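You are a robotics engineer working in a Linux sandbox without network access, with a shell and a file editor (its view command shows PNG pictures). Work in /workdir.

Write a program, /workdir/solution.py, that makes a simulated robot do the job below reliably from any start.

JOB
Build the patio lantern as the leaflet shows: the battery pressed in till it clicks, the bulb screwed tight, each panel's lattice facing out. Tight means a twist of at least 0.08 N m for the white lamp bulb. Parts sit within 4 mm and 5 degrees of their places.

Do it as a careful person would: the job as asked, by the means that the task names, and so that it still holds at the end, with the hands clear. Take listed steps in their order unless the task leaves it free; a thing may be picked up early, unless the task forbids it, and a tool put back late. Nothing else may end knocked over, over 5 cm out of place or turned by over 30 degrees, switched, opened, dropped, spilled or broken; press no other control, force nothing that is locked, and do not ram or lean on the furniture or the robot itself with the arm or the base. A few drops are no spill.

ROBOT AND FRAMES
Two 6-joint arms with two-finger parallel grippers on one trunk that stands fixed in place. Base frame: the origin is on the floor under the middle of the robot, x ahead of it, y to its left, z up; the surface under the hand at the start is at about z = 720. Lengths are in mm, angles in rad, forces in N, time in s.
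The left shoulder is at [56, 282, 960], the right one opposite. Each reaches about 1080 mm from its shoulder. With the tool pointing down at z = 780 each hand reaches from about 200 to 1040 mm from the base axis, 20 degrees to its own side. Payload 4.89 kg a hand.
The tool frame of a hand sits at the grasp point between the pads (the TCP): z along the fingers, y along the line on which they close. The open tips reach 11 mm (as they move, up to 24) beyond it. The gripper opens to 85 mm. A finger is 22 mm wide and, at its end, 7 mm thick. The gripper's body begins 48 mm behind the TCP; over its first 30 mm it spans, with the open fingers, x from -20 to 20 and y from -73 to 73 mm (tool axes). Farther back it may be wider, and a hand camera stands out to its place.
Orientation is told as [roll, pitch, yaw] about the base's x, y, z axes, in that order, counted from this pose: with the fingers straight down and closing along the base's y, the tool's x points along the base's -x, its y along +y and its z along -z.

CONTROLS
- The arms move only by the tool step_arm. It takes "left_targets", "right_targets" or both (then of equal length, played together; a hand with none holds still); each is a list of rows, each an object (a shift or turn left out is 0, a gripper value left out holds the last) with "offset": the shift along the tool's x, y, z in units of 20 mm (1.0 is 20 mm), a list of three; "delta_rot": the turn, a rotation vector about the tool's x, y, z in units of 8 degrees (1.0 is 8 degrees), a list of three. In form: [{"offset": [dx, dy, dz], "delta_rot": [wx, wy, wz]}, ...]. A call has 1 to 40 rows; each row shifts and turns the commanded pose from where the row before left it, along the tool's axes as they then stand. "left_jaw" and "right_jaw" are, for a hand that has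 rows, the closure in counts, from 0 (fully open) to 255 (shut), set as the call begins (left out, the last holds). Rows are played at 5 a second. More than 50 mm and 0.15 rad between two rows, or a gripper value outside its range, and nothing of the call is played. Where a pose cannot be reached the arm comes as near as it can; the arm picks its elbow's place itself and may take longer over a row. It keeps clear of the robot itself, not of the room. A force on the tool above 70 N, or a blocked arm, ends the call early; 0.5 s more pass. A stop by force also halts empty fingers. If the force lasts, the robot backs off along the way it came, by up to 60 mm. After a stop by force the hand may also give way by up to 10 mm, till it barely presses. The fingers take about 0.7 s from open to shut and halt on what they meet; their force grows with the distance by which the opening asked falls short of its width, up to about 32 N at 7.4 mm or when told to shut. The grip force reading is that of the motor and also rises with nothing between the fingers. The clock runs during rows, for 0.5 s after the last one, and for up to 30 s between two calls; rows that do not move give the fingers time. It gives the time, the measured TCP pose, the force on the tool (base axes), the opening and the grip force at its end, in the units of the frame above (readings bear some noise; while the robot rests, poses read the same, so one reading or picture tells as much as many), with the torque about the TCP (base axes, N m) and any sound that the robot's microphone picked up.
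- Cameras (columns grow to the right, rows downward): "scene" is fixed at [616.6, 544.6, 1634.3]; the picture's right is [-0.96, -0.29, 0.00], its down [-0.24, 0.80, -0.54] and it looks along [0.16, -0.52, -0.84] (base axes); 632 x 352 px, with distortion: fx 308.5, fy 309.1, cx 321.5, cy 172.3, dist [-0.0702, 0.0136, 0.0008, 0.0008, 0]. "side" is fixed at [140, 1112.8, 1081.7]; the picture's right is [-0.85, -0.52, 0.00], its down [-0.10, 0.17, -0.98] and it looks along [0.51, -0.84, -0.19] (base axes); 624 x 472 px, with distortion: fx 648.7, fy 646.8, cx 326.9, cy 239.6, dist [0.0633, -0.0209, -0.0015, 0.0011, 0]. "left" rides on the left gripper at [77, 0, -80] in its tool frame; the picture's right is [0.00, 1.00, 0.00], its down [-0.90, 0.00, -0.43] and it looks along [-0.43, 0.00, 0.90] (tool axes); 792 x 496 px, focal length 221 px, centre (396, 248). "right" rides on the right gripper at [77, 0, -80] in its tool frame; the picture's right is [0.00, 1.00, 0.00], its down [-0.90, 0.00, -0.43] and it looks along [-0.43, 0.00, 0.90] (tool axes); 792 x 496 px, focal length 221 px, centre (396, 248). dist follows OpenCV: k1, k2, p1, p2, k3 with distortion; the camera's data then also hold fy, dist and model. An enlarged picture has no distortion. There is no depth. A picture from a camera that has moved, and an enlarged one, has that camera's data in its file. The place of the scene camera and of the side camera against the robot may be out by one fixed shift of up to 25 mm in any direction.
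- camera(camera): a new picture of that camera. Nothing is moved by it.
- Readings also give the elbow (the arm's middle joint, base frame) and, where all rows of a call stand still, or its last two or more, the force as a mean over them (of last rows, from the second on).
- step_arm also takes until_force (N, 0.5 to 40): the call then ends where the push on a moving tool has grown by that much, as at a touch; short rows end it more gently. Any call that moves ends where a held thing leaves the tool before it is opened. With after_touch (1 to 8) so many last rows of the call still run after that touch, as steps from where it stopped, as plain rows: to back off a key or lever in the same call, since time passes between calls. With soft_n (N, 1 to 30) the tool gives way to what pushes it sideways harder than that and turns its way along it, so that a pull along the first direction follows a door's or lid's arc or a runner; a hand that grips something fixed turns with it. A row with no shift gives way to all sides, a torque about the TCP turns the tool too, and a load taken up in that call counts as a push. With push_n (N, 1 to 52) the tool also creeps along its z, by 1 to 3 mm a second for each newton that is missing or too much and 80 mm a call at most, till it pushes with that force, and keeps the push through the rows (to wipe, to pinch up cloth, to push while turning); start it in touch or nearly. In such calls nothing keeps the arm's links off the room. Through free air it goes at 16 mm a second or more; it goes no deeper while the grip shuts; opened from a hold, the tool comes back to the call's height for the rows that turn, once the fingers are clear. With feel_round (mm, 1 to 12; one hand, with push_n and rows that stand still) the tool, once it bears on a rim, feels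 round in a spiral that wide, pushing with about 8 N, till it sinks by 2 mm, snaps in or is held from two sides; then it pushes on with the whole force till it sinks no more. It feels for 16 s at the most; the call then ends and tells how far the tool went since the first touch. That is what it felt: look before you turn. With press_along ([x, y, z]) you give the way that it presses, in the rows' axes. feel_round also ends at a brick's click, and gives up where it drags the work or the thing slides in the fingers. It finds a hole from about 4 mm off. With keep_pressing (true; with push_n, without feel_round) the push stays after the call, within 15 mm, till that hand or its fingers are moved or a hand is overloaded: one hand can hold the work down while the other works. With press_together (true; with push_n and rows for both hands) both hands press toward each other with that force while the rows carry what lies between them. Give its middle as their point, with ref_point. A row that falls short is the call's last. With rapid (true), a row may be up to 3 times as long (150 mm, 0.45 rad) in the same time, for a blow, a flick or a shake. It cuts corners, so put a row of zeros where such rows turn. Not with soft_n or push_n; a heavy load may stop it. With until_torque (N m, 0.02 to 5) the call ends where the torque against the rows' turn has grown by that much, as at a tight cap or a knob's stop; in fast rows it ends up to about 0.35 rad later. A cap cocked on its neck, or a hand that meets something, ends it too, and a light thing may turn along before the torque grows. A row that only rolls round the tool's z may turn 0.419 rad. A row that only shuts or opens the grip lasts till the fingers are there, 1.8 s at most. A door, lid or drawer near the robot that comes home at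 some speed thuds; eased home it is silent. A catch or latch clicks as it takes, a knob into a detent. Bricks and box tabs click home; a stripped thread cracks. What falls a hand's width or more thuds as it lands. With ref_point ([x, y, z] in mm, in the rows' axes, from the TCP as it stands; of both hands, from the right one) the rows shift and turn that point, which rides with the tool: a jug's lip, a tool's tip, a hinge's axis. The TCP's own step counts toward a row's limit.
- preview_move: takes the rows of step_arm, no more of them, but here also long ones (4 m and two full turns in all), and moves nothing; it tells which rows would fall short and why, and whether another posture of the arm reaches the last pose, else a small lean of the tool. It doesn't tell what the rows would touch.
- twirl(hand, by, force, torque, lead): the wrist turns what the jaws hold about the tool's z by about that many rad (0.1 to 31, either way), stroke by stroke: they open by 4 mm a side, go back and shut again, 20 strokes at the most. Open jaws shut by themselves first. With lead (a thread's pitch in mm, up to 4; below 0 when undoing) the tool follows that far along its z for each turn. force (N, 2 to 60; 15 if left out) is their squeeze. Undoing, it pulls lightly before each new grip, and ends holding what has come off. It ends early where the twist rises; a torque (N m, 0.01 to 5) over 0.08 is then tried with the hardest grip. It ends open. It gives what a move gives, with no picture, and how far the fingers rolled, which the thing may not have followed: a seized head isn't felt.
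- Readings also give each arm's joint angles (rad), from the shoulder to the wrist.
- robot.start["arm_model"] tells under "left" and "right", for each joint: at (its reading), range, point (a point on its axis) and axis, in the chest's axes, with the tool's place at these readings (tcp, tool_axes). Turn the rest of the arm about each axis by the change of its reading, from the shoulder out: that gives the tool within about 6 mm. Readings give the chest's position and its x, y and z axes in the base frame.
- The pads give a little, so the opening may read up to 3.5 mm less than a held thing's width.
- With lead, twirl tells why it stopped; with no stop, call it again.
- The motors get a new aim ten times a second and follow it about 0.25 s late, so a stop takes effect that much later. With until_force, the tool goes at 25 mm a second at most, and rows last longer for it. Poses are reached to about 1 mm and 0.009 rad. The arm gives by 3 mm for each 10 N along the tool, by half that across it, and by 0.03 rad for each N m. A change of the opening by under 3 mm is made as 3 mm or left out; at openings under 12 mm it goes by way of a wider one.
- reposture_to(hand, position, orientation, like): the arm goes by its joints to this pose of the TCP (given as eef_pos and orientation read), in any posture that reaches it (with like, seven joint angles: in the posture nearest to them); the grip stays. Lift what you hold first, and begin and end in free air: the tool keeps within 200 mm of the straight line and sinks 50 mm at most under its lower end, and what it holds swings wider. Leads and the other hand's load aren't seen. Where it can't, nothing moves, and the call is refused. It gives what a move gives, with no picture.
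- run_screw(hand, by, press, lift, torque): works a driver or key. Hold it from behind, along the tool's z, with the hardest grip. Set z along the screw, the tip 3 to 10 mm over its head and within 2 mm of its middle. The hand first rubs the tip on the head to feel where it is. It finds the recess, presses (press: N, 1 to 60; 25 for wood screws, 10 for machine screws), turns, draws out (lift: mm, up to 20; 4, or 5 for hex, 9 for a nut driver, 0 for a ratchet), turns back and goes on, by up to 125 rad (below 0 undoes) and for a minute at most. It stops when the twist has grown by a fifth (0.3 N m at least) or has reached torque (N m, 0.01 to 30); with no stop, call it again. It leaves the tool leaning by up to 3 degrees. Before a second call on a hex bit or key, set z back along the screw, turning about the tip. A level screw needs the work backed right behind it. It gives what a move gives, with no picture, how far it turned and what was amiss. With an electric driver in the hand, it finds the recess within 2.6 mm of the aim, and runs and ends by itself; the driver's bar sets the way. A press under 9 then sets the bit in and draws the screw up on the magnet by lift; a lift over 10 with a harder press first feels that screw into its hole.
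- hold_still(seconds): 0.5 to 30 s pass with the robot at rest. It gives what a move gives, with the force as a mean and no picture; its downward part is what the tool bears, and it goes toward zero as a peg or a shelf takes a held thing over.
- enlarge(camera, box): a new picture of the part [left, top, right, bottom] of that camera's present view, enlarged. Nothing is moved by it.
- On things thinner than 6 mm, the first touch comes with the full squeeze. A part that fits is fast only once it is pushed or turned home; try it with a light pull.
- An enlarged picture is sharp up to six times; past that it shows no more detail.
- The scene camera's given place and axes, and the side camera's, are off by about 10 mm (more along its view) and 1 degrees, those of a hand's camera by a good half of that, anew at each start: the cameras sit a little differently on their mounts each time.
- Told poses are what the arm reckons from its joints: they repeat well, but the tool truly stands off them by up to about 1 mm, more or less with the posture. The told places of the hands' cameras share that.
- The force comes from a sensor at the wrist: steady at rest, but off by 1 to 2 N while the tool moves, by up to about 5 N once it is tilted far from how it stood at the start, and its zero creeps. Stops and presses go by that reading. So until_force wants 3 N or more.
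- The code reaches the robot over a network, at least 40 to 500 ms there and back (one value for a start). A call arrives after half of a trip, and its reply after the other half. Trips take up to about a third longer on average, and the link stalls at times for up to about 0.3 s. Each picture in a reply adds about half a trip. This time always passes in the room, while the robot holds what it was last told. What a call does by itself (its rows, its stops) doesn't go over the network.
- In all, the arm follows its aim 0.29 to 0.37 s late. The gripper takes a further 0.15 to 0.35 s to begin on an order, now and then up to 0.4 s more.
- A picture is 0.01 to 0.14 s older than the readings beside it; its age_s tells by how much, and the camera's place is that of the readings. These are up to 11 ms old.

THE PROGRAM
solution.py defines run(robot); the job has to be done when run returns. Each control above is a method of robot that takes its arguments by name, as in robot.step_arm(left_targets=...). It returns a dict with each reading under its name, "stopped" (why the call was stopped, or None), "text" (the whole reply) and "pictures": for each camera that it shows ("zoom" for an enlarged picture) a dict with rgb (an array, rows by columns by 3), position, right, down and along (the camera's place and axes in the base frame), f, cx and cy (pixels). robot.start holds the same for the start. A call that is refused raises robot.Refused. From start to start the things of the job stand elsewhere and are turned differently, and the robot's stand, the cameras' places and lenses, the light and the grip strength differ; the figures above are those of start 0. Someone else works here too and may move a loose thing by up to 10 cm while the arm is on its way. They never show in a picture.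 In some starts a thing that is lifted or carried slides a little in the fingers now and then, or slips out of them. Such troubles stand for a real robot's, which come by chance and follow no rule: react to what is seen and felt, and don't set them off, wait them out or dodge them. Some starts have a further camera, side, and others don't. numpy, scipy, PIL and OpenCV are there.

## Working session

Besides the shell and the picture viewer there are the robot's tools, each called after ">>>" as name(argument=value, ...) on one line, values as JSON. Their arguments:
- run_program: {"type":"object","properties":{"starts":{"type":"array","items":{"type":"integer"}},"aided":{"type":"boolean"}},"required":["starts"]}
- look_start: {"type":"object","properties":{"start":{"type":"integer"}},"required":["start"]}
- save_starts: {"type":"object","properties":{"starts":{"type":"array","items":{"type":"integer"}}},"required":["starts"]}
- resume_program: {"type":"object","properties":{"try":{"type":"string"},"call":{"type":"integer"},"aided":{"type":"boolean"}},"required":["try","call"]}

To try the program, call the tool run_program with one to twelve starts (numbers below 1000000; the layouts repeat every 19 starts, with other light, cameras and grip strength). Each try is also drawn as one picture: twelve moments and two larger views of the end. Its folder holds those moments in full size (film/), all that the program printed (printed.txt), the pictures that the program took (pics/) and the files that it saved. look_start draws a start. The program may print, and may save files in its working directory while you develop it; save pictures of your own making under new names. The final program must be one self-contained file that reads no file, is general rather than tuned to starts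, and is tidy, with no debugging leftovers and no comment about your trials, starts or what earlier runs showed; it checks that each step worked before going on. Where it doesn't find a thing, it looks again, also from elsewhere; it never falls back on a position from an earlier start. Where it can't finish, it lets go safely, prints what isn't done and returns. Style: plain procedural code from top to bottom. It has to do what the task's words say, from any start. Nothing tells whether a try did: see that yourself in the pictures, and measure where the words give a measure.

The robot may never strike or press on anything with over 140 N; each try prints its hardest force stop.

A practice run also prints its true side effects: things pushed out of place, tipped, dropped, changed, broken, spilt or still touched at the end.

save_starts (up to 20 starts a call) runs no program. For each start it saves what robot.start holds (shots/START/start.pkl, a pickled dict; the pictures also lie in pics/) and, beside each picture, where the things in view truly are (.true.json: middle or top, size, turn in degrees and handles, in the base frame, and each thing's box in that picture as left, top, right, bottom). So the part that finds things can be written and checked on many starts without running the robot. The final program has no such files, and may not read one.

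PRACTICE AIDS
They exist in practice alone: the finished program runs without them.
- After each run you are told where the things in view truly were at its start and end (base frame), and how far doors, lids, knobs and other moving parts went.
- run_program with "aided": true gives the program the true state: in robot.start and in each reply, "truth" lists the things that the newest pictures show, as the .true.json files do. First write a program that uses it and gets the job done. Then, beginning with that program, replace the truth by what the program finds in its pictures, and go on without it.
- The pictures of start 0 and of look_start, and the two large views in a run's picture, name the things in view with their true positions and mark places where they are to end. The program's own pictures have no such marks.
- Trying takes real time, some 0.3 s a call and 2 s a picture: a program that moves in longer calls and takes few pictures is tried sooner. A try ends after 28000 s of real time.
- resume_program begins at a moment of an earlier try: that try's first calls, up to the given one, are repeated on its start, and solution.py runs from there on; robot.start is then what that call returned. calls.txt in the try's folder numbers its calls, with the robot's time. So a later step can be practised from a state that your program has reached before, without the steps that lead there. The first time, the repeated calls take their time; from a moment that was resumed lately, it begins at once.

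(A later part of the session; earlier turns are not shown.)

```bash
cd /workdir && cat src/p3_vision.py
```

```text
# ---------------------------------------------------------------- the edges that things show

def edge(a, b):
    """Points along a straight edge, each followed by the edge's direction."""
    a, b = np.array(a, float), np.array(b, float)
    count = max(2, int(round(norm(b - a) ** 0.7 / 1.8)))
    along = (np.arange(count)[:, None] + 0.75) / (count + 0.5)
    return np.c_[a + (b - a) * along, np.tile((b - a) / norm(b - a), (count, 1))]


def corners_of(half_x, half_y, z, x=0.0, y=0.0):
    return [(x + i * half_x, y + j * half_y, z) for i, j in ((1, 1), (-1, 1), (-1, -1), (1, -1))]


def loop(corners):
    return np.vstack([edge(a, b) for a, b in zip(corners, corners[1:] + corners[:1])])


def struts(lower, upper):
    return np.vstack([edge(a, b) for a, b in zip(lower, upper)])


def block(half_x, half_y, bottom, top):
    lower, upper = corners_of(half_x, half_y, bottom), corners_of(half_x, half_y, top)
    return np.vstack([loop(lower), loop(upper), struts(lower, upper)])


def circle(radius, z, y=0.0, count=20):
    cos, sin = np.cos(np.arange(count) * 2 * np.pi / count), np.sin(np.arange(count) * 2 * np.pi / count)
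    return np.c_[radius * cos, y + radius * sin, np.full(count, z), -sin, cos, np.zeros(count)]


def carried(pose, edges):
    return np.c_[placed(pose, edges[:, :3]), edges[:, 3:] @ pose[:3, :3].T]


def post_end(z):
    """The outline of a post's end, with a groove in each side."""
    side = [((10, -10, z), (10, -2.8, z)), ((10, 2.8, z), (10, 10, z)), ((6, -2.8, z), (6, 2.8, z))]
    return np.vstack([carried(frame(z=turn), edge(a, b)) for turn in QUARTERS for a, b in side])


EDGES = {
    'base': np.vstack([loop(corners_of(78, 78, 30)), loop(corners_of(32.3, 13.3, 30, 0, -32)), circle(20, 36, 12)]
                      + [loop(corners_of(12.3, 12.3, 30, x, y)) for x in (-58, 58) for y in (-58, 58)]),
    'battery': block(29.7, 10.6, 0.3, 35.7),
    'post': np.vstack([post_end(0), post_end(156), struts(corners_of(10, 10, 0), corners_of(10, 10, 156))]),
    'panel': block(51.5, 2.15, 0, 139),
    'roof': np.vstack([loop(corners_of(82.7, 82.7, 16)), block(11.7, 11.7, 31.5, 55.8)]),
    'post holder': np.vstack([loop(corners_of(34.6, 125, z)) for z in (0, 35)]
                             + [loop(corners_of(11, 11, 35, 0, slot[1, 3])) for slot in SLOTS['post']]),
    'panel holder': np.vstack([loop(corners_of(66.2, 120.4, z)) for z in (0, 26.4)]
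                              + [loop(corners_of(55, 3.2, 26.4, 0, slot[1, 3])) for slot in SLOTS['panel']]),
    'leaflet': loop([(0, 210, 2), (0, -210, 2), (0, -210, 306), (0, 210, 306)]),
}


def bulb_edges(eye):
    """The bulb's contour as seen from a point in its own frame."""
    facing = frame(z=np.degrees(np.arctan2(eye[1], eye[0])))
    distance = max(np.hypot(eye[0], eye[1]), 1e-6)
    sides = []
    for radius, bottom, top in ((17, 0, 14), (18, 14, 56)):
        if distance > radius:
            x, y = radius ** 2 / distance, radius * np.sqrt(1 - (radius / distance) ** 2)
            sides += [edge((x, side * y, bottom), (x, side * y, top)) for side in (1, -1)]
    foot = circle(17, 0, count=24)
    foot = foot[(foot[:, 0] * distance > 17 ** 2) | (eye[2] < 0)]
    away = np.hypot(distance, eye[2] - 56)
    towards = frame((0, 0, 56), y=np.degrees(np.arctan2(distance, eye[2] - 56)))
    dome = carried(towards, circle(18 * np.sqrt(1 - (18 / away) ** 2), 18 ** 2 / away, count=32))
    return carried(facing, np.vstack(sides + [foot, dome[dome[:, 2] >= 56]]))


def edges_of(thing, eye):
    return carried(thing.pose, bulb_edges(placed(inv(thing.pose), eye[None])[0]) if thing.kind == 'bulb' else EDGES[thing.kind])


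def hand_boxes(opening):
    """The gripper as boxes in the tool's frame, for what it hides."""
    tip, half = tip_reach(opening), opening / 2
    boxes = [((0, 0, -64), (20, 30 + half / 2, 18)), ((0, 0, -190), (36, 40, 105))]
    for side in (1, -1):
        boxes += [((0, side * (half + 4), tip - 19), (12, 4.5, 20)), ((0, side * (half + 14), tip - 44), (15, 14, 26))]
    return boxes


def unhidden(cell, view, points, skip=None):
    """Which points a view shows past the things and the hands."""
    solids = [(thing.pose, SOLIDS[thing.kind]) for thing in cell.things if thing.on != 'lost' and thing is not skip]
    return free_run(solids + view.hands, points, view.pose[:3, 3]) == 1


def edges_seen(cell, view, thing):
    """The edges of a thing, and of what stands in it, that a view should show."""
    eye = view.pose[:3, 3]
    parts = []
    for part in [thing] + riders(cell, thing):
        edges = edges_of(part, eye)
        parts.append(edges[unhidden(cell, view, edges[:, :3], part if part.kind == 'bulb' else None)])
    edges = np.vstack(parts)
    rays = edges[:, :3] - eye
    crossing = norm(np.cross(rays, edges[:, 3:]), axis=1) > 0.08 * norm(rays, axis=1)
    return edges[crossing & in_picture(view, edges[:, :3])]


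# ---------------------------------------------------------------- pictures

WIDTH, HEIGHT, FOCAL = 792, 496, 221.1


def pixels(view, points):
    local = (points - view.pose[:3, 3]) @ view.pose[:3, :3]
    return view.centre + view.focal * local[..., :2] / np.maximum(local[..., 2:], 1e-3)


def values_at(view, image, points):
    column, row = np.clip(pixels(view, points), 0, np.array(image.shape[1::-1]) - 1).astype(int).T
    return image[row, column]


def in_picture(view, points):
    return values_at(view, view.usable, points) > 0


def sample(image, at):
    at = (at - 0.5).astype(np.float32)
    return cv2.remap(image, at[..., 0], at[..., 1], cv2.INTER_LINEAR)


def view_from(cell, hand, picture):
    pose = np.eye(4)
    pose[:3, :3] = Rotation.from_matrix(np.array([picture['right'], picture['down'], picture['along']]).T).as_matrix()
    pose[:3, 3] = picture['position']
    rgb = cv2.GaussianBlur(np.asarray(picture['rgb'], np.float32), (0, 0), 0.8)
    hands = [(tool_pose(cell, either), hand_boxes(opening_of(cell, either))) for either in SIDE]
    usable = np.pad(np.ones(np.subtract(rgb.shape[:2], 10), np.uint8), 5)
    return SimpleNamespace(hand=hand, hands=hands, rgb=rgb, usable=usable, pose=pose @ cell.mount_error[hand],
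                           focal=picture['f'], centre=np.array([picture['cx'], picture['cy']]), fields={})


def unexplained(cell, view, sought):
    """A view without the other things' edges, and without the patterned ones among them."""
    usable = view.usable.copy()
    for thing in besides(cell, sought):
        if thing.kind in ('leaflet', 'panel', 'post'):
            points = placed(thing.pose, outline(thing.kind))
            cv2.fillConvexPoly(usable, cv2.convexHull(np.int32(np.clip(pixels(view, points), -5000, 5000))), 0)
        points = edges_seen(cell, view, thing)[:, :3]
        for at, depth in zip(pixels(view, points), (points - view.pose[:3, 3]) @ view.pose[:3, 2]):
            cv2.circle(usable, (int(at[0]), int(at[1])), int(4 * view.focal / max(depth, 50)) + 1, 0, -1)
    return SimpleNamespace(**{**vars(view), 'usable': usable, 'fields': {}})


def picture_of(cell, hand, points, margin=15):
    """A hand's picture, enlarged to just hold these points and so many mm round them."""
    pose = tool_pose(cell, hand) @ MOUNT @ cell.mount_error[hand]
    whole = np.array([WIDTH, HEIGHT])
    camera = SimpleNamespace(pose=pose, focal=FOCAL, centre=whole / 2)
    spread = margin * np.vstack([np.eye(3), -np.eye(3)])
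    at = np.clip(pixels(camera, (points[:, None] + spread).reshape(-1, 3)), 0, whole)
    size = whole * np.clip((np.ptp(at, axis=0) / whole).max(), 1 / 6, 1)
    corner = np.clip((at.min(0) + at.max(0) - size) / 2, 0, whole - size)
    box = [int(value) for value in np.r_[corner, corner + size]]
    return view_from(cell, hand, cell.robot.enlarge(camera=hand, box=box)['pictures']['zoom'])


def edge_field(view, blur):
    """For each pixel, how plainly an edge runs within so many pixels, as the cosine and sine of its doubled angle."""
    if blur not in view.fields:
        light = view.rgb.mean(2, keepdims=True) + 25
        gx, gy = [cv2.Sobel(view.rgb, cv2.CV_32F, *order, scale=1 / 8) / light for order in ((1, 0), (0, 1))]
        doubled = np.dstack([(gy * gy - gx * gx).sum(2), -2 * (gx * gy).sum(2)])
        doubled *= view.usable[..., None] / (norm(doubled, axis=2, keepdims=True) + 0.05 ** 2)
        field = max(1.5, blur) * (cv2.GaussianBlur(doubled, (0, 0), blur) - 0.7 * cv2.GaussianBlur(doubled, (0, 0), 2.5 * blur))
        view.fields[blur] = field / np.hypot(1, norm(field, axis=2, keepdims=True))
    return view.fields[blur]


# ---------------------------------------------------------------- fitting things to pictures

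def scores(view, edges, poses, blur):
    """How well edges lie on the picture's when carried by each of these poses; blur is in mm."""
    total = np.zeros(len(poses), np.float32)
    if len(edges):
        depth = norm(placed(poses[::len(poses) // 50 + 1], edges[:, :3]).mean((0, 1)) - view.pose[:3, 3])
        field = edge_field(view, max(1.0, round(2 * blur * view.focal / depth) / 2))
        points, directions = np.float32(np.c_[edges[:, :3], np.ones(len(edges))].T), np.float32(edges[:, 3:].T)
        for first in range(0, len(poses), 1000):
            rows = np.float32(np.swapaxes(inv(view.pose)[:3] @ poses[first:first + 1000], 0, 1))
            (x, y, z), (dx, dy, dz) = rows @ points, rows[..., :3] @ directions
            x, y = x / z, y / z
            dx, dy = dx - x * dz, dy - y * dz
            u, v = [float(view.focal) * value + (float(centre) - 0.5) for value, centre in zip((x, y), view.centre)]
            found = cv2.remap(field, u, v, cv2.INTER_LINEAR)
            along = (found[..., 0] * (dx * dx - dy * dy) + found[..., 1] * 2 * dx * dy) / (dx * dx + dy * dy + 1e-6)
            total[first:first + 1000] = along.sum(1)
    return total


def combined(turns, shifts):
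    """Each of some poses followed by each of some shifts."""
    return shifted(np.repeat(turns, len(shifts), 0), np.tile(shifts, (len(turns), 1)))


def best_move(cell, views, thing, pivot, turns, shifts, blur=1.3):
    """Of some turns about a pivot and some shifts, the pair that brings a thing best onto the pictures."""
    moves = combined(pivot @ np.array(turns) @ inv(pivot), shifts)
    total = sum(scores(view, edges_seen(cell, view, thing), moves, blur) for view in views)
    return moves[np.argmax(total - 0.1 * np.tile(norm(shifts, axis=1), len(turns)))]


def nudge(cell, views, thing, *search):
    relocate(cell, thing, best_move(cell, views, thing, *search) @ thing.pose)


def match_edges(view, edges, reach):
    """For each edge point: the direction across it, how far that way the picture's edge lies, and mm per pixel."""
    points = edges[:, :3]
    across = np.cross(points - view.pose[:3, 3], edges[:, 3:])
    across /= norm(across, axis=1, keepdims=True)
    at = pixels(view, points)
    along = pixels(view, points + edges[:, 3:]) - at
    along /= norm(along, axis=1, keepdims=True)
    normal = np.c_[-along[:, 1], along[:, 0]]
    scale = 1 / ((pixels(view, points + across) - at) * normal).sum(1)
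    offsets = steps(16, 0.5)
    line_at = at[:, None] + offsets[:, None] * normal[:, None]
    profile = np.mean([sample(view.rgb, line_at + k * along[:, None]) for k in (-3, -1.5, 0, 1.5, 3)], 0)
    slope = norm(profile[:, 2:] - profile[:, :-2], axis=2)
    before, here, after = slope[:, :-2], slope[:, 1:-1], slope[:, 2:]
    contrast = here / (profile[:, 2:-2].mean(2) + 25)
    nearness = offsets[2:-2] / np.maximum(reach / abs(scale), 2)[:, None]
    merit = np.sqrt(contrast) * np.exp(-1.5 * nearness ** 2)
    merit *= (here > before) & (here >= after) & (contrast > 0.03) & (abs(nearness) < 1.3)
    best = np.arange(len(points)), merit.argmax(1)
    between = 0.25 * (before[best] - after[best]) / np.minimum(before[best] - 2 * here[best] + after[best], -1e-6)
    return across, np.where(merit[best] > 0, (offsets[2:-2][best[1]] + between) * scale, np.nan), abs(scale)


def refine(cell, views, movers):
    """Fits poses to the pictures' edges. A mover is a thing, a pivot, and its doubt in mm and degrees about that.

    All views but the first may give a little, as the two arms do not quite agree on where they are.
    """
    views = views[:1] + [SimpleNamespace(**vars(view)) for view in views[1:]]
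    things = [mover[0] for mover in movers]
    movers = movers + [(view, view.pose, (1, 1, 1, 0.2, 0.2, 0.1)) for view in views[1:]]
    doubt = np.concatenate([np.r_[spread[:3], np.radians(spread[3:])] for _, _, spread in movers])
    moved = np.zeros(len(doubt))
    for reach in (2.5, 2.0, 1.5, 1.0, 0.8):
        slopes, misses = [np.zeros((0, len(doubt)))], [np.zeros(0)]
        for view in views:
            for thing in things:
                edges = edges_seen(cell, view, thing)
                if len(edges):
                    across, miss, scale = match_edges(view, edges, reach)
                    blocks = [((mover is thing) - (mover is view)) * np.c_[
                        across @ pivot[:3, :3], np.cross(edges[:, :3] - pivot[:3, 3], across) @ pivot[:3, :3]]
                        for mover, pivot, _ in movers]
                    noise, found = 0.2 + 0.6 * scale, np.isfinite(miss)
                    slopes.append((np.hstack(blocks) * doubt / noise[:, None])[found])
                    misses.append((miss / noise)[found])
        slopes, misses, step = np.vstack(slopes), np.concatenate(misses), np.zeros(len(doubt))
        for _ in range(6):
            weights = 0.3 / (1 + ((misses - slopes @ step) / reach) ** 2) ** 2
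            step = np.linalg.solve((slopes.T * weights) @ slopes + np.eye(len(doubt)), (slopes.T * weights) @ misses - moved)
        moved += step
        for (mover, pivot, _), change in zip(movers, (step * doubt).reshape(-1, 6)):
            relocate(cell, mover, pivot @ screw(change) @ inv(pivot) @ mover.pose)
    return [agreement(cell, views, thing) for thing in things]


def edges_met(cell, views, thing):
    """How many of a thing's edge points the pictures show where they should be, and out of how many."""
    hits = count = 0
    for view in views:
        edges = edges_seen(cell, view, thing)
        if len(edges):
            _, miss, scale = match_edges(view, edges, 0.8)
            hits, count = hits + np.sum(abs(miss) < 0.4 + 0.8 * scale), count + len(edges)
    return hits, count


def agreement(cell, views, thing):
    hits, count = edges_met(cell, views, thing)
    return hits / max(count, 25)
```

```bash
cd /workdir && sed -n 1,360p src/p4_steps.py
```

```text
# ---------------------------------------------------------------- taking and leaving things

def make_grip(pose, width, cost, spare=24, back=UP):
    """A way to hold a thing, in its own frame.

    The open hand comes from the direction 'back' to the pose 'entry', shuts, goes to the pose 'shut', and then
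    has the thing at 'pose'. The three differ only where the hand has to tip the thing up.
    """
    return SimpleNamespace(pose=pose, entry=pose, shut=pose, back=back, width=width, cost=cost, opening=min(width + spare, 84))


def by_the_tips(at, yaw, lean, width):
    """The tool pose whose finger tips, shut on that width, reach down to a point."""
    return pointing(np.add(at, (0, 0, 11 * abs(np.sin(np.radians(lean))))), yaw, lean) @ frame((0, 0, -tip_reach(width)))


def top_grips(kind):
    """Ways to take an upright thing from above."""
    if kind == 'base':
        return [make_grip(by_the_tips((0, 12, 30.5), yaw, lean, 40), 40, abs(lean), 18)
                for yaw in range(0, 360, 15) for lean in (0, 8, 16, 24)]
    height, width, yaws, leans = {
        'battery': (44, 22, (0, 180), (0, 10, -10)),
        'bulb': (59, 36, range(0, 360, 30), (0,)),
        'post': (146, 20, QUARTERS, steps(40, 10)),
        'panel': (134, 4.3, (0, 180), steps(40, 8)),
        'roof': (58, 24, QUARTERS, steps(20, 10))}[kind]
    return [make_grip(pointing((0, 0, height), yaw, lean), width, abs(lean)) for yaw in yaws for lean in leans]


def side_grips(thing, leans, turns):
    """Ways to take a lying thing from above; without a turn, a positive lean points the fingers toward its foot."""
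    axes, half = thing.pose[:3, :3], np.array(SOLIDS[thing.kind][0][1])
    axis = axes[:, 2] if abs(axes[2, 2]) < 0.95 else axes[:, 1]
    deepest = min(15, half @ abs(nearest_axis(thing, UP) @ axes) - 2.5)
    places = (0, 28, -28, 55, -55, 70, -70) if thing.kind == 'post' else (0,)
    grips = []
    for turn, lean, along, sink in grid(turns, leans, places, (deepest, 3)):
        yaw = np.degrees(np.arctan2(axis[1], axis[0])) + 180 + turn
        across = frame(z=yaw)[:3, 1]
        closing = across if thing.kind == 'bulb' else nearest_axis(thing, across)
        width = 2 * half[np.argmax(abs(closing @ axes))]
        if width < 76:
            slope = np.degrees(np.arcsin(axis[2])) * np.cos(np.radians(turn))
            spot = squared(frame(middle_of(thing) + along * axis, y=slope, z=yaw), across, closing)
            cost = abs(lean - leans[0]) + 40 * (width > 65) + 0.01 * along ** 2 + 2 * (deepest - sink)
            grips.append(make_grip(inv(thing.pose) @ spot @ by_the_tips(-sink * UP, 0, lean, width), width, cost, back=axes[2]))
    return grips


def askew_grips(cell, thing, grips):
    """These grips come at askew, so that the closing jaws swing a lying thing round where there is room for that."""
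    others, rim, askew = besides(cell, thing), placed(thing.pose, outline(thing.kind)) + 3 * UP, []
    for grip in grips:
        tips = (thing.pose @ grip.pose @ frame((0, 0, tip_reach(grip.width))))[:3, 3]
        for swing in (25, -25, 45, -45):
            turn = frame(tips, z=swing) @ frame(-tips)
            if grip.width < 30 and gaps(placed(turn, rim), others).min() > 1:
                askew.append(make_grip(grip.pose, grip.width, grip.cost + 30 + abs(swing), 22 + abs(swing) // 2, grip.back))
                askew[-1].entry = askew[-1].shut = inv(thing.pose) @ turn @ thing.pose @ grip.pose
    return askew


def face_grips(panel):
    """Ways to take a fallen panel by its faces, at an edge of its upper half that stands free."""
    half, grips = np.array(SOLIDS['panel'][0][1]), []
    for slant, aside, yaw in grid(steps(90, 22.5), (0, 30, -30), (0, 180)):
        sideways, _, back = frame(y=slant)[:3, :3].T
        to_edge = min((half[k] - aside * sideways[k] * np.sign(back[k])) / max(abs(back[k]), 1e-6) for k in (0, 2))
        pose = frame(centre_of('panel') + aside * sideways + to_edge * back, y=slant) @ pointing((0, 0, 4), yaw)
        length = ((pose[:3, 3] - outline('panel')) @ back).max()
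        for skew, spare in ((0, 24), (0, 10), (15, 24), (28, 24)):
            grip = make_grip(pose, 4.3, 0.1 * abs(slant) + 0.1 * abs(aside) + 0.5 * skew + 0.5 * (24 - spare), spare, back)
            grip.entry = pose @ frame((0, 0, 14), x=skew * np.sign((panel.pose @ pose)[2, 1])) @ frame((0, 0, -14))
            grip.shut = shifted(grip.entry, pose[:3, 3] - grip.entry[:3, 3] - length * (back + grip.entry[:3, 2]))
            if (panel.pose[2, :3] @ back > -0.1) and (not skew or abs(panel.pose[2, 1]) > 0.7):
                grips.append(grip)
    return grips


def approach(thing, grip, by):
    """The open hand's pose so far short of a grip."""
    return thing.pose @ shifted(grip.entry, by * grip.back)


def lifted(thing, tool, by):
    """The tool's pose when it has drawn a thing up; one that leans in its slot is set straight on the way."""
    if upright(thing):
        foot = thing.pose @ frame((0, 0, 9))
        tool = squared(foot, foot[:3, 2], UP) @ inv(foot) @ tool
    return raised(tool, by)


def strain(hand, tools):
    """A cost that grows with a stretched arm, a far rolled wrist and a reach across to the other side."""
    joints = joints_for(hand, tools)
    across = np.maximum(-SIDE[hand] * tools[:, 1, 3], 0)
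    return 60 * np.maximum(0.55 - joints[:, 2], 0) + 1.5 * joints[:, 5] ** 2 + 0.08 * across


def access(cell, hand, thing, grips):
    """The room that the open hand has at each of these grips, on the way there and on lifting."""
    least = np.zeros(len(grips))
    for opening in {grip.opening for grip in grips}:
        some = [i for i, grip in enumerate(grips) if grip.opening == opening]
        tools = np.array([[approach(thing, grips[i], by) for by in (0, 25, 50)]
                          + [lifted(thing, thing.pose @ grips[i].shut, 50)] for i in some]).reshape(-1, 4, 4)
        gap = np.where(reachable(hand, tools), room(cell, hand, tools, opening, (thing,), other_arm=False), -100)
        own = (gaps(placed(tools[::4], HAND_BALLS[:, :3]), [thing]) - HAND_BALLS[:, 3]).min(1)
        least[some] = np.where(own > 0, gap.reshape(-1, 4).min(1), -100)
    return least


def landings(cell, hand, thing, grip, goal):
    """The cost of each of a goal's poses for a thing held like this; infinite where it cannot be done."""
    tools = goal.poses @ grip.pose
    gap = room(cell, hand, tools, grip.opening, (thing, goal.on), other_arm=False)
    fine, easy = [(gap > least) & reachable(hand, tools, spare) & reachable(hand, raised(tools, goal.hover + 5), spare)
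                  for least, spare in ((4, 0), (8, 0.05))]
    return np.where(fine, goal.costs + strain(hand, raised(tools, goal.hover)) + 40 * ~easy, np.inf)


def plan_move(cell, thing, grips, goal):
    """The hand and grip with which a thing is best taken to a goal, or None."""
    picks, choices = [], []
    for hand in SIDE:
        for grip, gap in zip(grips, access(cell, hand, thing, grips)):
            if gap > 4:
                above = lifted(thing, thing.pose @ grip.shut, 50)
                cost = grip.cost + strain(hand, above[None])[0] + max(20 - gap, 0) + 4 * (hand != cell.hand)
                picks.append((cost, hand, grip, above))
    for cost, hand, grip, above in sorted(picks, key=lambda pick: pick[0]):
        if len(choices) < 60 and len(goal.poses):
            costs = cost + landings(cell, hand, thing, grip, goal)
            choices += [(costs[i], hand, grip, above, goal.poses[i]) for i in np.argsort(costs)[:3] if costs[i] < np.inf]
    for _, hand, grip, above, target in sorted(choices, key=lambda choice: choice[0])[:30]:
        end = raised(target @ grip.pose, goal.hover)
        if (route(cell, hand, cell.aim[hand], approach(thing, grip, 50), grip.opening, other_arm=False)
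                and route(cell, hand, above, end, grip.width, load_of(thing.kind, grip.pose), (thing,), other_arm=False)):
            return hand, grip
    return None


def reach_for(cell, hand, thing, grip):
    """Brings the open hand up to a thing, looking till the thing is seen to lie right in front of it."""
    take_hand(cell, hand)
    travel(cell, hand, approach(thing, grip, 50), grip.opening)
    if thing.kind == 'panel' and thing.on is None and abs(thing.pose[2, :3] @ grip.back) < 0.8:
        return  # from the side, a panel shows too little of itself
    for _ in range(3):
        expected = thing.pose
        look_at(cell, hand, thing)
        go(cell, hand, approach(thing, grip, 35))
        if apart(expected, thing.pose)[0] < 2:
            return
    raise Setback(f'the {thing.kind} does not keep still')


def close_on(cell, hand, thing, grip):
    set_jaws(cell, hand, 0)
    for _ in range(3):
        if apart(tool_pose(cell, hand), thing.pose @ grip.shut)[0] > 10:
            glide(cell, hand, thing.pose @ grip.shut, 4, rest=2)
    if abs(opening_of(cell, hand) - grip.width + 0.5) > 2.5:
        thing.on = 'lost'
        raise Setback(f'the fingers missed the {thing.kind}')
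    thing.on, thing.width = hand, opening_of(cell, hand)
    thing.grip = grip.pose @ inv(thing.pose @ grip.shut) @ tool_pose(cell, hand)
    take_reading(cell, cell.reading)


def pick_up(cell, hand, thing, grip):
    reach_for(cell, hand, thing, grip)
    glide(cell, hand, approach(thing, grip, 0), 5, until_force=8)
    if apart(tool_pose(cell, hand), approach(thing, grip, 0))[0] > 3:
        glide(cell, hand, approach(thing, grip, 50), 8)
        thing.on = 'lost'
        raise Setback(f'the fingers met something on the way to the {thing.kind}')
    close_on(cell, hand, thing, grip)
    go(cell, hand, lifted(thing, cell.aim[hand], 50), 10)


def carry(cell, hand, thing, goal):
    """Takes a held thing to just above the best of a goal's poses and returns that one's index."""
    grip = make_grip(thing.grip, opening_of(cell, hand), 0)
    costs, load = landings(cell, hand, thing, grip, goal), load_of(thing.kind, thing.grip)
    for i in np.argsort(costs)[:8]:
        end = raised(goal.poses[i] @ thing.grip, goal.hover)
        if np.isfinite(costs[i]) and route(cell, hand, cell.aim[hand], end, grip.width, load, other_arm=False):
            travel(cell, hand, end)
            return i
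    raise Setback(f'there is no clear way for the {thing.kind}')


def let_go(cell, hand, on=None):
    """Opens the hand and draws it up clear of what it held."""
    thing = held_by(cell, hand)
    if thing:
        thing.on = on
    set_jaws(cell, hand, min(opening_of(cell, hand) + 22, 85))
    go(cell, hand, raised(tool_pose(cell, hand), 45), 12)


def free_spots(cell, thing, radius):
    """Places on the table with room for a thing of that radius, and what speaks against each."""
    spots = grid(np.arange(460, 900, 30.0), steps(540, 30.0), [TABLE + 5])
    gap = gaps(spots, [other for other in cell.things if other is not thing] + cell.reserved) - radius
    edge = inside_table(cell, spots) - radius
    costs = 0.25 * np.maximum(100 - gap, 0) + 0.15 * np.maximum(120 - edge, 0) + 0.02 * norm(spots - thing.pose[:3, 3], axis=1)
    costs += 0.05 * np.maximum(norm(spots[:, :2], axis=1) - 700, 0)
    order = [i for i in np.argsort(costs) if gap[i] > 25 and edge[i] > 15][:120]
    return spots[order] - (0, 0, 5), costs[order]


def footprint(thing):
    return {'roof': 118, 'post': 80, 'panel': 88}.get(thing.kind, 38)


def table_goal(cell, thing, attitude, radius):
    """The free places on the table for a thing in that attitude, turned any way."""
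    spots, costs = free_spots(cell, thing, radius)
    turns = np.array([frame(z=yaw) @ attitude for yaw in range(0, 360, 30)])
    poses = shifted(np.tile(turns, (len(spots), 1, 1)), np.repeat(spots, len(turns), 0))
    return SimpleNamespace(poses=poses, costs=np.repeat(costs, len(turns)), hover=25, on=None)


def set_down(cell, hand, thing, goal):
    target = goal.poses[carry(cell, hand, thing, goal)]
    look_at_load(cell, hand, thing)
    go(cell, hand, raised(target, 8) @ thing.grip, 6)
    if glide(cell, hand, raised(target, -15) @ thing.grip, 1.5, until_force=4):
        raise Setback(f'the {thing.kind} did not meet the table')
    rested = shifted(target, (*(thing.pose[:2, 3] - target[:2, 3]), 0))
    let_go(cell, hand)
    relocate(cell, thing, rested)
    look_at(cell, hand, thing)


def transfer(cell, thing, grips, goal):
    """Moves a thing to a place on the table or in its holder, and tells whether there was a way to do it."""
    plan = plan_move(cell, thing, grips, goal)
    if plan:
        pick_up(cell, plan[0], thing, plan[1])
        (stow if goal.on else set_down)(cell, plan[0], thing, goal)
    return bool(plan)


def stand_up(cell, thing):
    """Stands a lying thing on its foot, first laying it down elsewhere if that can't be done from where it is."""
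    for _ in range(3):
        grips = side_grips(thing, (30, 22), (0,))
        if thing.pose[2, 2] > -0.95 and transfer(cell, thing, grips, table_goal(cell, thing, frame(), 35)):
            return
        attitude = attitude_of(thing) if abs(thing.pose[2, 2]) < 0.7 else RESTING[thing.kind][0][0]
        goal = table_goal(cell, thing, attitude, footprint(thing))
        handy = side_grips(SimpleNamespace(kind=thing.kind, pose=attitude), (30,), (0,))[0]
        tools = goal.poses @ handy.pose
        fine = [reachable(hand, tools, 0.2) & (room(cell, hand, tools, handy.opening, (thing,), other_arm=False) > 15) for hand in SIDE]
        goal.costs = np.where(np.any(fine, 0), goal.costs, np.inf)
        grips = side_grips(thing, (0, 12, -12, 24, -24, 36, -36, -48), QUARTERS)
        if not (transfer(cell, thing, grips, goal) or transfer(cell, thing, askew_grips(cell, thing, grips), goal)):
            break
    raise Setback(f'the {thing.kind} could not be stood up')


def holder_goal(cell, thing):
    holder = the(cell, thing.kind + ' holder')
    slots = [slot @ frame(z=turn) for slot in SLOTS[thing.kind] for turn in (0, 180)]
    return seat_goal(thing.kind, holder, free_seats(cell, thing, holder, slots))


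def stow(cell, hand, thing, goal):
    """Stands a held post or panel in its holder."""
    seat = insert(cell, hand, thing, goal)
    let_go(cell, hand, goal.on)
    thing.pose = goal.on.pose @ seat


def slides_to_edge(cell, panel):
    """The poses in which a panel juts out farthest when slid straight onto, or over, the top that it rests on."""
    others, middle, rim = besides(cell, panel), middle_of(panel), placed(panel.pose, outline('panel'))
    tops = heights(cell, rim, others)
    level = max(tops[tops < rim[:, 2] + 5], default=TABLE)
    laid = shifted(attitude_of(panel), middle * (1, 1, 0) + level * UP)
    footing, found = middle + circle(18, 0, count=12)[:, :3], []
    for bearing in range(0, 360, 15) if level < TABLE + 40 else ():
        ways = np.arange(0, 520, 4.0)[:, None] * frame(z=bearing)[:3, 0]
        clear = np.minimum.accumulate(gaps(placed(laid, outline('panel')) + ways[:, None] + 6 * UP, others).min(1) > 2)
        under = heights(cell, (footing + ways[:, None]).reshape(-1, 3), others).reshape(len(ways), -1)
        borne = (abs(under - level) < 2).all(1)
        brinks = np.flatnonzero(np.diff(borne))[:2 - borne[0]]
        found += [ways[i] for i in brinks + ~borne[brinks] if i > 2 and clear[i]]
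    return [shifted(laid, way) for way in sorted(found, key=norm)]


def slides_into_open(cell, panel):
    """The poses on the open table to which a panel can be slid straight: with a free way on to the front, and without."""
    others, middle, rim = besides(cell, panel), middle_of(panel), placed(panel.pose, outline('panel'))
    reaches, found = np.arange(12, 520, 4.0)[:, None], []
    for bearing in range(0, 360, 15):
        ways = reaches * frame(z=bearing)[:3, 0]
        clear = np.minimum.accumulate(gaps(rim + ways[:, None] + 6 * UP, others).min(1) > 2)
        for way in ways[clear][7::5]:
            pose = shifted(attitude_of(panel), (middle + way) * (1, 1, 0) + TABLE * UP)
            points = placed(pose, outline('panel'))
            gap = min(gaps(points, others).min(), inside_table(cell, points).min() + 20)
            blocked = gaps(points - reaches[::5, None] * (1, 0, 0), others).min() < 10
            if gap > 20:
                found.append((0.4 * norm(way) + 0.2 * pose[0, 3] - min(gap, 70), blocked, pose))
    found.sort(key=lambda entry: entry[0])
    return [[pose for _, blocked, pose in found if blocked == which][:40] for which in (False, True)]


def plan_slide(cell, panel, end):
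    """The hand, and its first and last pose, for sliding a panel to a pose under the finger tips; or None."""
    start, way = middle_of(panel), placed(end, centre_of('panel')[None])[0] - middle_of(panel)
    choices = []
    for hand in SIDE:
        for yaw, lean in grid(range(0, 360, 30), (0, 14, -14, 28, -28)):
            first = by_the_tips(start + 2 * UP, yaw, lean, 56)
            last = shifted(first, way * (1, 1, 0))
            tools = np.vstack([raised(line(first, last, 20), 8 + max(way[2], 0)), raised(np.array([first, last]), 70)])
            gap = room(cell, hand, tools, 56, (panel,), other_arm=False).min() if reachable(hand, tools).all() else 0
            if gap > 5:
                crooked = abs(lean) + 40 * abs(first[:3, 1] @ panel.pose[:3, 1]) + 5 * abs(first[:3, 1] @ way) / norm(way)
                choices.append((strain(hand, tools).max() + max(25 - gap, 0) + crooked, hand, first, last))
    return min(choices, key=lambda choice: choice[0])[1:] if choices else None


def slide(cell, panel, hand, first, last, end):
    """Slides a lying panel along under the tips of the spread fingers."""
    take_hand(cell, hand)
    travel(cell, hand, raised(first, 60), 56)
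    look_at(cell, hand, panel)
    go(cell, hand, raised(first, 15), 10)
    panel.on = 'lost'
    if glide(cell, hand, raised(first, -8), 2, until_force=4) or abs(tool_pose(cell, hand)[2, 3] - first[2, 3]) > 7:
        raise Setback('the fingers did not land on the panel')
    play(cell, hand, [STILL] * 3, push_n=7)
    glide(cell, hand, shifted(cell.aim[hand], last[:3, 3] - first[:3, 3]), 6 if apart(panel.pose, end)[1] < 3 else 3, push_n=7)
    panel.pose = end
    go(cell, hand, raised(cell.aim[hand], 70), 12)
    panel.on = None
    look_at(cell, hand, panel, 30, 21)


def fit_to_stow(cell, panel, pose):
    """That pose of a panel, or the upended one, from which it could be taken to its holder; or None."""
    noted, found = panel.pose, None
    for candidate in (pose, upended('panel', pose)):
        panel.pose = candidate
        if found is None and plan_move(cell, panel, face_grips(panel), holder_goal(cell, panel)):
            found = candidate
    panel.pose = noted
    return found


def slide_on(cell, panel):
    """Slides a lying panel to where it can be taken, else into the open, else up onto what it leans on; or fails to."""
```

```bash
cd /workdir && sed -n 360,720p src/p4_steps.py
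```

```text
    """Slides a lying panel to where it can be taken, else into the open, else up onto what it leans on; or fails to."""
    brinks, (free, hemmed_in) = slides_to_edge(cell, panel), slides_into_open(cell, panel)
    uphill = [end for end in brinks if apart(panel.pose, end)[1] > 3]
    for end in chain((end for end in brinks if fit_to_stow(cell, panel, end) is not None), free, uphill, hemmed_in):
        plan = plan_slide(cell, panel, end)
        if plan:
            slide(cell, panel, *plan, end)
            return True
    return False


def recover_panel(cell, panel):
    """Gets a fallen panel back into its holder, sliding it till an edge juts out that can be taken by its faces."""
    for _ in range(5):
        pose = fit_to_stow(cell, panel, panel.pose)
        if pose is not None:
            panel.pose = pose
            transfer(cell, panel, face_grips(panel), holder_goal(cell, panel))
            return
        if abs(panel.pose[2, 1]) < 0.75 or not slide_on(cell, panel):
            break
    raise Setback('the panel cannot be got hold of')


# ---------------------------------------------------------------- the base

def workable(cell, site, spare):
    """Whether the hands get at every seat of a base that stands at this pose."""
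    for kind in ('panel', 'post', 'roof', 'bulb', 'battery'):
        grips = np.array([grip.pose for grip in top_grips(kind) if grip.cost <= 20])
        seats = site @ np.array(SEATS[kind])[:, None] @ np.array([frame(z=turn) for turn in TURNS[kind]])
        tools = seats[:, :, None] @ grips
        sources = riders(cell, the(cell, kind + ' holder')) if kind in SLOTS else []
        fine = np.zeros((len(seats), max(len(sources), 1)), bool)
        for hand in SIDE:
            ends = [reachable(hand, raised(tools, rise).reshape(-1, 4, 4), spare) for rise in (0, DEPTH[kind] + 27)]
            places = (ends[0] & ends[1]).reshape(tools.shape[:3]).any(1)
            picks = np.array([reachable(hand, lifted(thing, thing.pose @ grips, 50), 0.02) for thing in sources]
                             or [np.ones(len(grips), bool)])
            fine |= (places[:, None] & picks).any(-1)
        if not fine.all():
            return False
    return True


def fixtures(cell):
    return [thing for thing in cell.things if thing.kind in ('post holder', 'panel holder', 'leaflet')]


def well_placed(cell, site, spare, gap):
    """Whether a base at this pose stands on the table, with that much room round it and every seat in reach."""
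    rim = placed(site, outline('base'))
    return gaps(rim, fixtures(cell)).min() > gap and workable(cell, site, spare) and inside_table(cell, rim).min() > gap - 28


def choose_site(cell, base):
    """The nearest good pose to which the base can be slid."""
    fixed, rim = fixtures(cell), outline('base')
    ranked = []
    for dx in np.arange(-300, 61, 15.0):
        for dy in np.arange(-180, 181, 15.0):
            for turn in (0, 12, -12, 24, -24):
                site = shifted(base.pose @ frame(z=turn), (dx, dy, 0))
                crowding = gaps(placed(site, rim), [the(cell, 'roof')]).min() < 25
                ranked.append((np.hypot(dx, dy) + 2 * abs(turn) + 60 * crowding, site))
    for _, site in sorted(ranked, key=lambda entry: entry[0]):
        if not all(well_placed(cell, site @ frame(z=turn), 0.14, 42) for turn in (0, 6, -6)):
            continue
        if gaps(placed(line(base.pose, site, 15), rim), fixed).min() > min(8, gaps(placed(base.pose, rim), fixed).min() - 2):
            return site
    raise Setback('there is no place for the base from which the lantern can be built')


def drag_base(cell, base, site):
    """Slides the base over the table by its lamp holder."""
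    way = line(base.pose, site, 15)
    choices = []
    for hand in SIDE:
        for grip in top_grips('base'):
            tools = np.vstack([way @ grip.pose, raised(way[[0, -1]] @ grip.pose, 50)])
            if reachable(hand, tools).all() and np.ptp(joints_for(hand, tools)[:, 5]) < 3:
                gap = min(room(cell, hand, tools[:1], grip.opening, (base,), other_arm=False)[0],
                          room(cell, hand, tools, grip.opening, (base, *riders(cell, base)), other_arm=False).min())
                pull = abs(tools[0, :3, 1] @ (site - base.pose)[:3, 3]) / max(apart(site, base.pose)[0], 1)
                if gap > 8:
                    choices.append((grip.cost + strain(hand, tools).max() + max(25 - gap, 0) - 15 * pull, hand, grip))
    if not choices:
        raise Setback('the base cannot be taken hold of')
    _, hand, grip = min(choices, key=lambda choice: choice[0])
    reach_for(cell, hand, base, grip)
    go(cell, hand, raised(base.pose @ grip.pose, 8), 8)
    glide(cell, hand, raised(base.pose @ grip.pose, -8), 2, until_force=5)
    if abs(tool_pose(cell, hand)[2, 3] - (base.pose @ grip.pose)[2, 3] + 3) > 4:
        raise Setback('the fingers met something on the way to the base')
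    go(cell, hand, base.pose @ grip.pose, 4)
    close_on(cell, hand, base, grip)
    glide(cell, hand, raised(site @ base.grip, 1), 10)
    let_go(cell, hand)
    relocate(cell, base, frame((*base.pose[:2, 3], TABLE), z=heading(base.pose)))
    look_at(cell, hand, base, 18, 24)


def place_base(cell):
    """Brings the base to where the lantern can be built, after clearing its way."""
    base = the(cell, 'base')
    site = choose_site(cell, base)
    way = line(base.pose, site, 30)
    cell.reserved = [SimpleNamespace(kind='base', pose=pose) for pose in way]
    for kind in ('roof', 'battery', 'bulb'):
        thing = the(cell, kind)
        if thing.on is None and gaps(placed(thing.pose, outline(kind)), cell.reserved[1:]).min() < min(
                35, gaps(placed(thing.pose, outline(kind)), [base]).min() - 2):
            if not upright(thing):
                stand_up(cell, thing)
            elif not transfer(cell, thing, top_grips(kind), table_goal(cell, thing, attitude_of(thing), footprint(thing))):
                raise Setback(f'the {kind} cannot be moved out of the way')
    cell.reserved = []
    for _ in range(5):
        drag_base(cell, base, line(base.pose, site, 10)[:12][-1])
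        if well_placed(cell, base.pose, 0.06, 28):
            return
        site = choose_site(cell, base)
    raise Setback('the base did not come along all the way')


# ---------------------------------------------------------------- fitting the parts

def seat_goal(kind, host, seats):
    poses = np.array([host.pose @ seat @ frame(z=turn) for seat in seats for turn in TURNS[kind]])
    return SimpleNamespace(poses=poses, costs=np.zeros(len(poses)), hover=depth_in(host, kind) + 22, on=host)


def depth_in(host, kind):
    """How far above its seat a part first meets what it goes into."""
    return DEPTH[kind] if host.kind == 'base' else 2 * centre_of(host.kind)[2] - SLOTS[kind][0][2, 3]


def line_up(cell, hand, thing, host, seat):
    """Holds a part square and close over its seat, going by the pictures."""
    for _ in range(5):
        look_at_load(cell, hand, thing, host)
        wanted = raised(host.pose @ seat, depth_in(host, thing.kind) + 7)
        distance, angle = apart(thing.pose, wanted)
        if not glide(cell, hand, wanted @ inv(thing.pose) @ cell.aim[hand], 5, rest=1, until_force=5):
            go(cell, hand, raised(tool_pose(cell, hand), 15), 5)
        elif distance < 1.5 and angle < 0.8:
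            return
    raise Setback(f'the {thing.kind} could not be lined up')


def standing_proud(thing, host, seat):
    """How far a part still has to go down."""
    return thing.pose[2, 3] - (host.pose @ seat)[2, 3]


def lower_in(cell, hand, thing, host, seat):
    """Lowers a part into its seat, feeling round if it lands on the rim, and tells whether it went in."""
    entry, short = depth_in(host, thing.kind), {'battery': 8, 'bulb': 6}.get(thing.kind, 1.5)
    glide(cell, hand, raised(cell.aim[hand], -min(18, entry + 7)), 2, until_force=4)
    if standing_proud(thing, host, seat) > entry - 3 and thing.kind != 'panel':
        play(cell, hand, [STILL] * 2, push_n=8, feel_round=4)
    if short < standing_proud(thing, host, seat) < entry - 3:
        glide(cell, hand, raised(cell.aim[hand], -3 - standing_proud(thing, host, seat)), 5, until_force=8)
    if standing_proud(thing, host, seat) > short:
        look_at_load(cell, hand, thing, host)
    proud = standing_proud(thing, host, seat)
    if proud < short + 1 or (thing.kind == 'panel' and proud < entry / 2):
        return True
    go(cell, hand, raised(tool_pose(cell, hand), entry + 10 - proud), 5)
    return False


def insert(cell, hand, thing, goal):
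    """Takes a held part to the best of a goal's seats and lowers it in; returns that seat."""
    host = goal.on
    if thing.kind == 'bulb':
        goal.costs = 30 * abs(joints_for(hand, goal.poses @ thing.grip)[:, 5] - 1.2 * SIDE[hand])
    seat = inv(host.pose) @ goal.poses[carry(cell, hand, thing, goal)]
    post_watcher(cell, host, goal.hover)
    for _ in range(3):
        line_up(cell, hand, thing, host, seat)
        if lower_in(cell, hand, thing, host, seat):
            return seat
    raise Setback(f'the {thing.kind} does not go in')


def press_battery(cell, hand):
    for force in (22, 32, 42):
        play(cell, hand, [STILL] * 4, push_n=force)
        if 'heard' in cell.reading['text']:
            return
    raise Setback('the battery did not click')


def screw_bulb(cell, hand):
    play(cell, hand, [{'delta_rot': [0, 0, 1.5]}] * 10, push_n=6, until_torque=0.15)
    held_by(cell, hand).on = None
    for _ in range(3):
        reply = take_reading(cell, cell.robot.twirl(hand=hand, by=25, lead=1.75, torque=0.15))
        rebase(cell, hand)
        if 'rose to the torque' in reply['text']:
            return
    raise Setback('the bulb did not come tight')


def confirm(cell, hand, thing, seat):
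    """Sees that a part which was let go sits in its seat."""
    base = the(cell, 'base')
    thing.pose = base.pose @ seat
    doubt, rises = (0.4, 0.4, 2, 0.4, 0.4, 1), grid([0], [0], np.arange(-2, 16))
    merit = look_with_both(cell, hand, thing, base, thing.pose, doubt, [frame()], rises)[0]
    if merit < FAIR or not take_as_fitted(cell, thing):
        thing.on = 'lost'
        raise Setback(f'the {thing.kind} does not sit right')


def take_as_fitted(cell, thing):
    """Notes a part as fitted if it sits fast in one of its seats, and tells whether it does."""
    base = the(cell, 'base')
    for seat in free_seats(cell, thing, base, SEATS[thing.kind]) if thing.fast else []:
        for turn in range(0, 360, 3) if thing.kind == 'bulb' else TURNS[thing.kind]:
            pose = base.pose @ seat @ frame(z=turn)
            distance, angle = apart(thing.pose, pose)
            if distance < 4 and abs(thing.pose[2, 3] - pose[2, 3]) < 3 and angle < 4:
                thing.on, thing.pose = base, pose
                return True
    return False


def install(cell, kind):
    """Takes the next part of a kind from wherever it is and fits it, the far seats first."""
    base = the(cell, 'base')
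    thing = min((thing for thing in all_of(cell, kind) if thing.on is not base),
                key=lambda thing: (thing.on != cell.hand, thing.tries // 4, thing.on not in (None, 'lost'), -abs(thing.pose[1, 3])))
    thing.tries += 1
    if thing.on == 'lost':
        find(cell, [thing])
        if take_as_fitted(cell, thing):
            return
    seats = [max(free_seats(cell, thing, base, SEATS[kind]), key=lambda seat: (base.pose @ seat)[0, 3])]
    if thing.on != cell.hand or not can_land(cell, thing, seat_goal(kind, base, seats)):
        put_away(cell)
        plan = upright(thing) and plan_move(cell, thing, top_grips(kind), seat_goal(kind, base, seats))
        if not plan and kind != 'roof':
            (recover_panel if kind == 'panel' else stand_up)(cell, thing)
            plan = plan_move(cell, thing, top_grips(kind), seat_goal(kind, base, seats))
        if not plan:
            raise Setback(f'no hand can take the {kind} to its seat')
        pick_up(cell, plan[0], thing, plan[1])
    hand = cell.hand
    seat = insert(cell, hand, thing, seat_goal(kind, base, seats))
    if kind == 'battery':
        press_battery(cell, hand)
    elif kind == 'bulb':
        screw_bulb(cell, hand)
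    thing.fast = True
    let_go(cell, hand)
    confirm(cell, hand, thing, seat)


def can_land(cell, thing, goal):
    """Whether a held part is held from above so that it can go straight to a goal."""
    grip = make_grip(thing.grip, thing.width, 0)
    return thing.grip[2, 2] < -0.8 and np.isfinite(landings(cell, cell.hand, thing, grip, goal)).any()


# ---------------------------------------------------------------- the job

def put_away(cell):
    """Empties the working hand: a post or panel goes back into its holder if it can, anything else onto the table."""
    hand, thing = cell.hand, held_by(cell, cell.hand)
    if thing is None:
        return
    attitudes = (frame(), attitude_of(thing))[thing.kind == 'panel':]
    goals = [holder_goal(cell, thing)] if thing.kind in SLOTS and cell.setbacks < 6 else []
    goals += [table_goal(cell, thing, attitude, footprint(thing)) for attitude in attitudes]
    for goal in goals:
        if len(goal.poses) and np.isfinite(landings(cell, hand, thing, make_grip(thing.grip, thing.width, 0), goal)).any():
            (stow if goal.on else set_down)(cell, hand, thing, goal)
            return
    raise Setback(f'there is no place to put the {thing.kind} down')


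def unload(cell):
    """Lowers whatever is still held till it bears on something, and lets go."""
    hand = cell.hand
    if held_by(cell, hand):
        glide(cell, hand, raised(cell.aim[hand], TABLE - cell.aim[hand][2, 3]), 5, until_force=4)
        let_go(cell, hand)


def get_clear(cell):
    """Draws the working hand up out of whatever it was at."""
    hand, thing = cell.hand, held_by(cell, cell.hand)
    rebase(cell, hand)
    if thing is None and cell.shut[hand]:
        set_jaws(cell, hand, min(opening_of(cell, hand) + 20, 85))
    load = load_of(thing.kind, thing.grip) if thing else None
    if room(cell, hand, cell.aim[hand][None], opening_of(cell, hand), load=load, other_arm=False)[0] < 40:
        follow(cell, hand, thinned(ascent(hand, cell.aim[hand], cell.aim[hand][2, 3] + 30)), rest=1)


def forget(cell):
    """Has everything that rests on the table looked for afresh."""
    for thing in cell.things:
        if thing.on is None:
            thing.on = 'lost'


def undone(cell):
    """The parts that are not yet fitted, in the leaflet's order."""
    return [thing.kind for kind in SEATS for thing in all_of(cell, kind) if thing.on is not the(cell, 'base')]


def set_up(robot):
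    cell = SimpleNamespace(robot=robot, reading=robot.start, things=[], reserved=[], hand='left', watcher=None,
                           setbacks=0, aim={},
                           shut={hand: False for hand in SIDE}, table=np.array([[0, 0, -1000.0]]), wood={},
                           calibrated=set(), mount_error={hand: np.eye(4) for hand in SIDE})
    for hand in SIDE:
        rebase(cell, hand)
    for kind in ('base', 'leaflet', 'panel holder', 'post holder', 'roof', 'battery', 'bulb'):
        add_thing(cell, kind, frame(), 'lost')
    for kind, slots in SLOTS.items():
        for slot in slots:
            add_thing(cell, kind, slot @ LEAN[kind], the(cell, kind + ' holder'))
    return cell


def run(robot):
    cell = set_up(robot)
    while undone(cell) and cell.setbacks < 12:
        try:
            if cell.setbacks:
                get_clear(cell)
            if cell.setbacks in (3, 6, 9):
                forget(cell)
            survey(cell)
            if 'bulb' in undone(cell) and not well_placed(cell, the(cell, 'base').pose, 0.06, 28):
                put_away(cell)
                place_base(cell)
            install(cell, undone(cell)[0])
            cell.setbacks = 0
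        except (Setback, robot.Refused) as trouble:
            print(f'Setback: {trouble}.')
            cell.setbacks += 1
    for step in (get_clear, survey, put_away, unload, lambda cell: park(cell, 'left'), lambda cell: park(cell, 'right')):
        try:
            step(cell)
        except (Setback, robot.Refused) as trouble:
            print(f'Setback: {trouble}.')
    print(f'Not fitted: {", ".join(undone(cell))}.' if undone(cell) else 'The lantern is built.')
```

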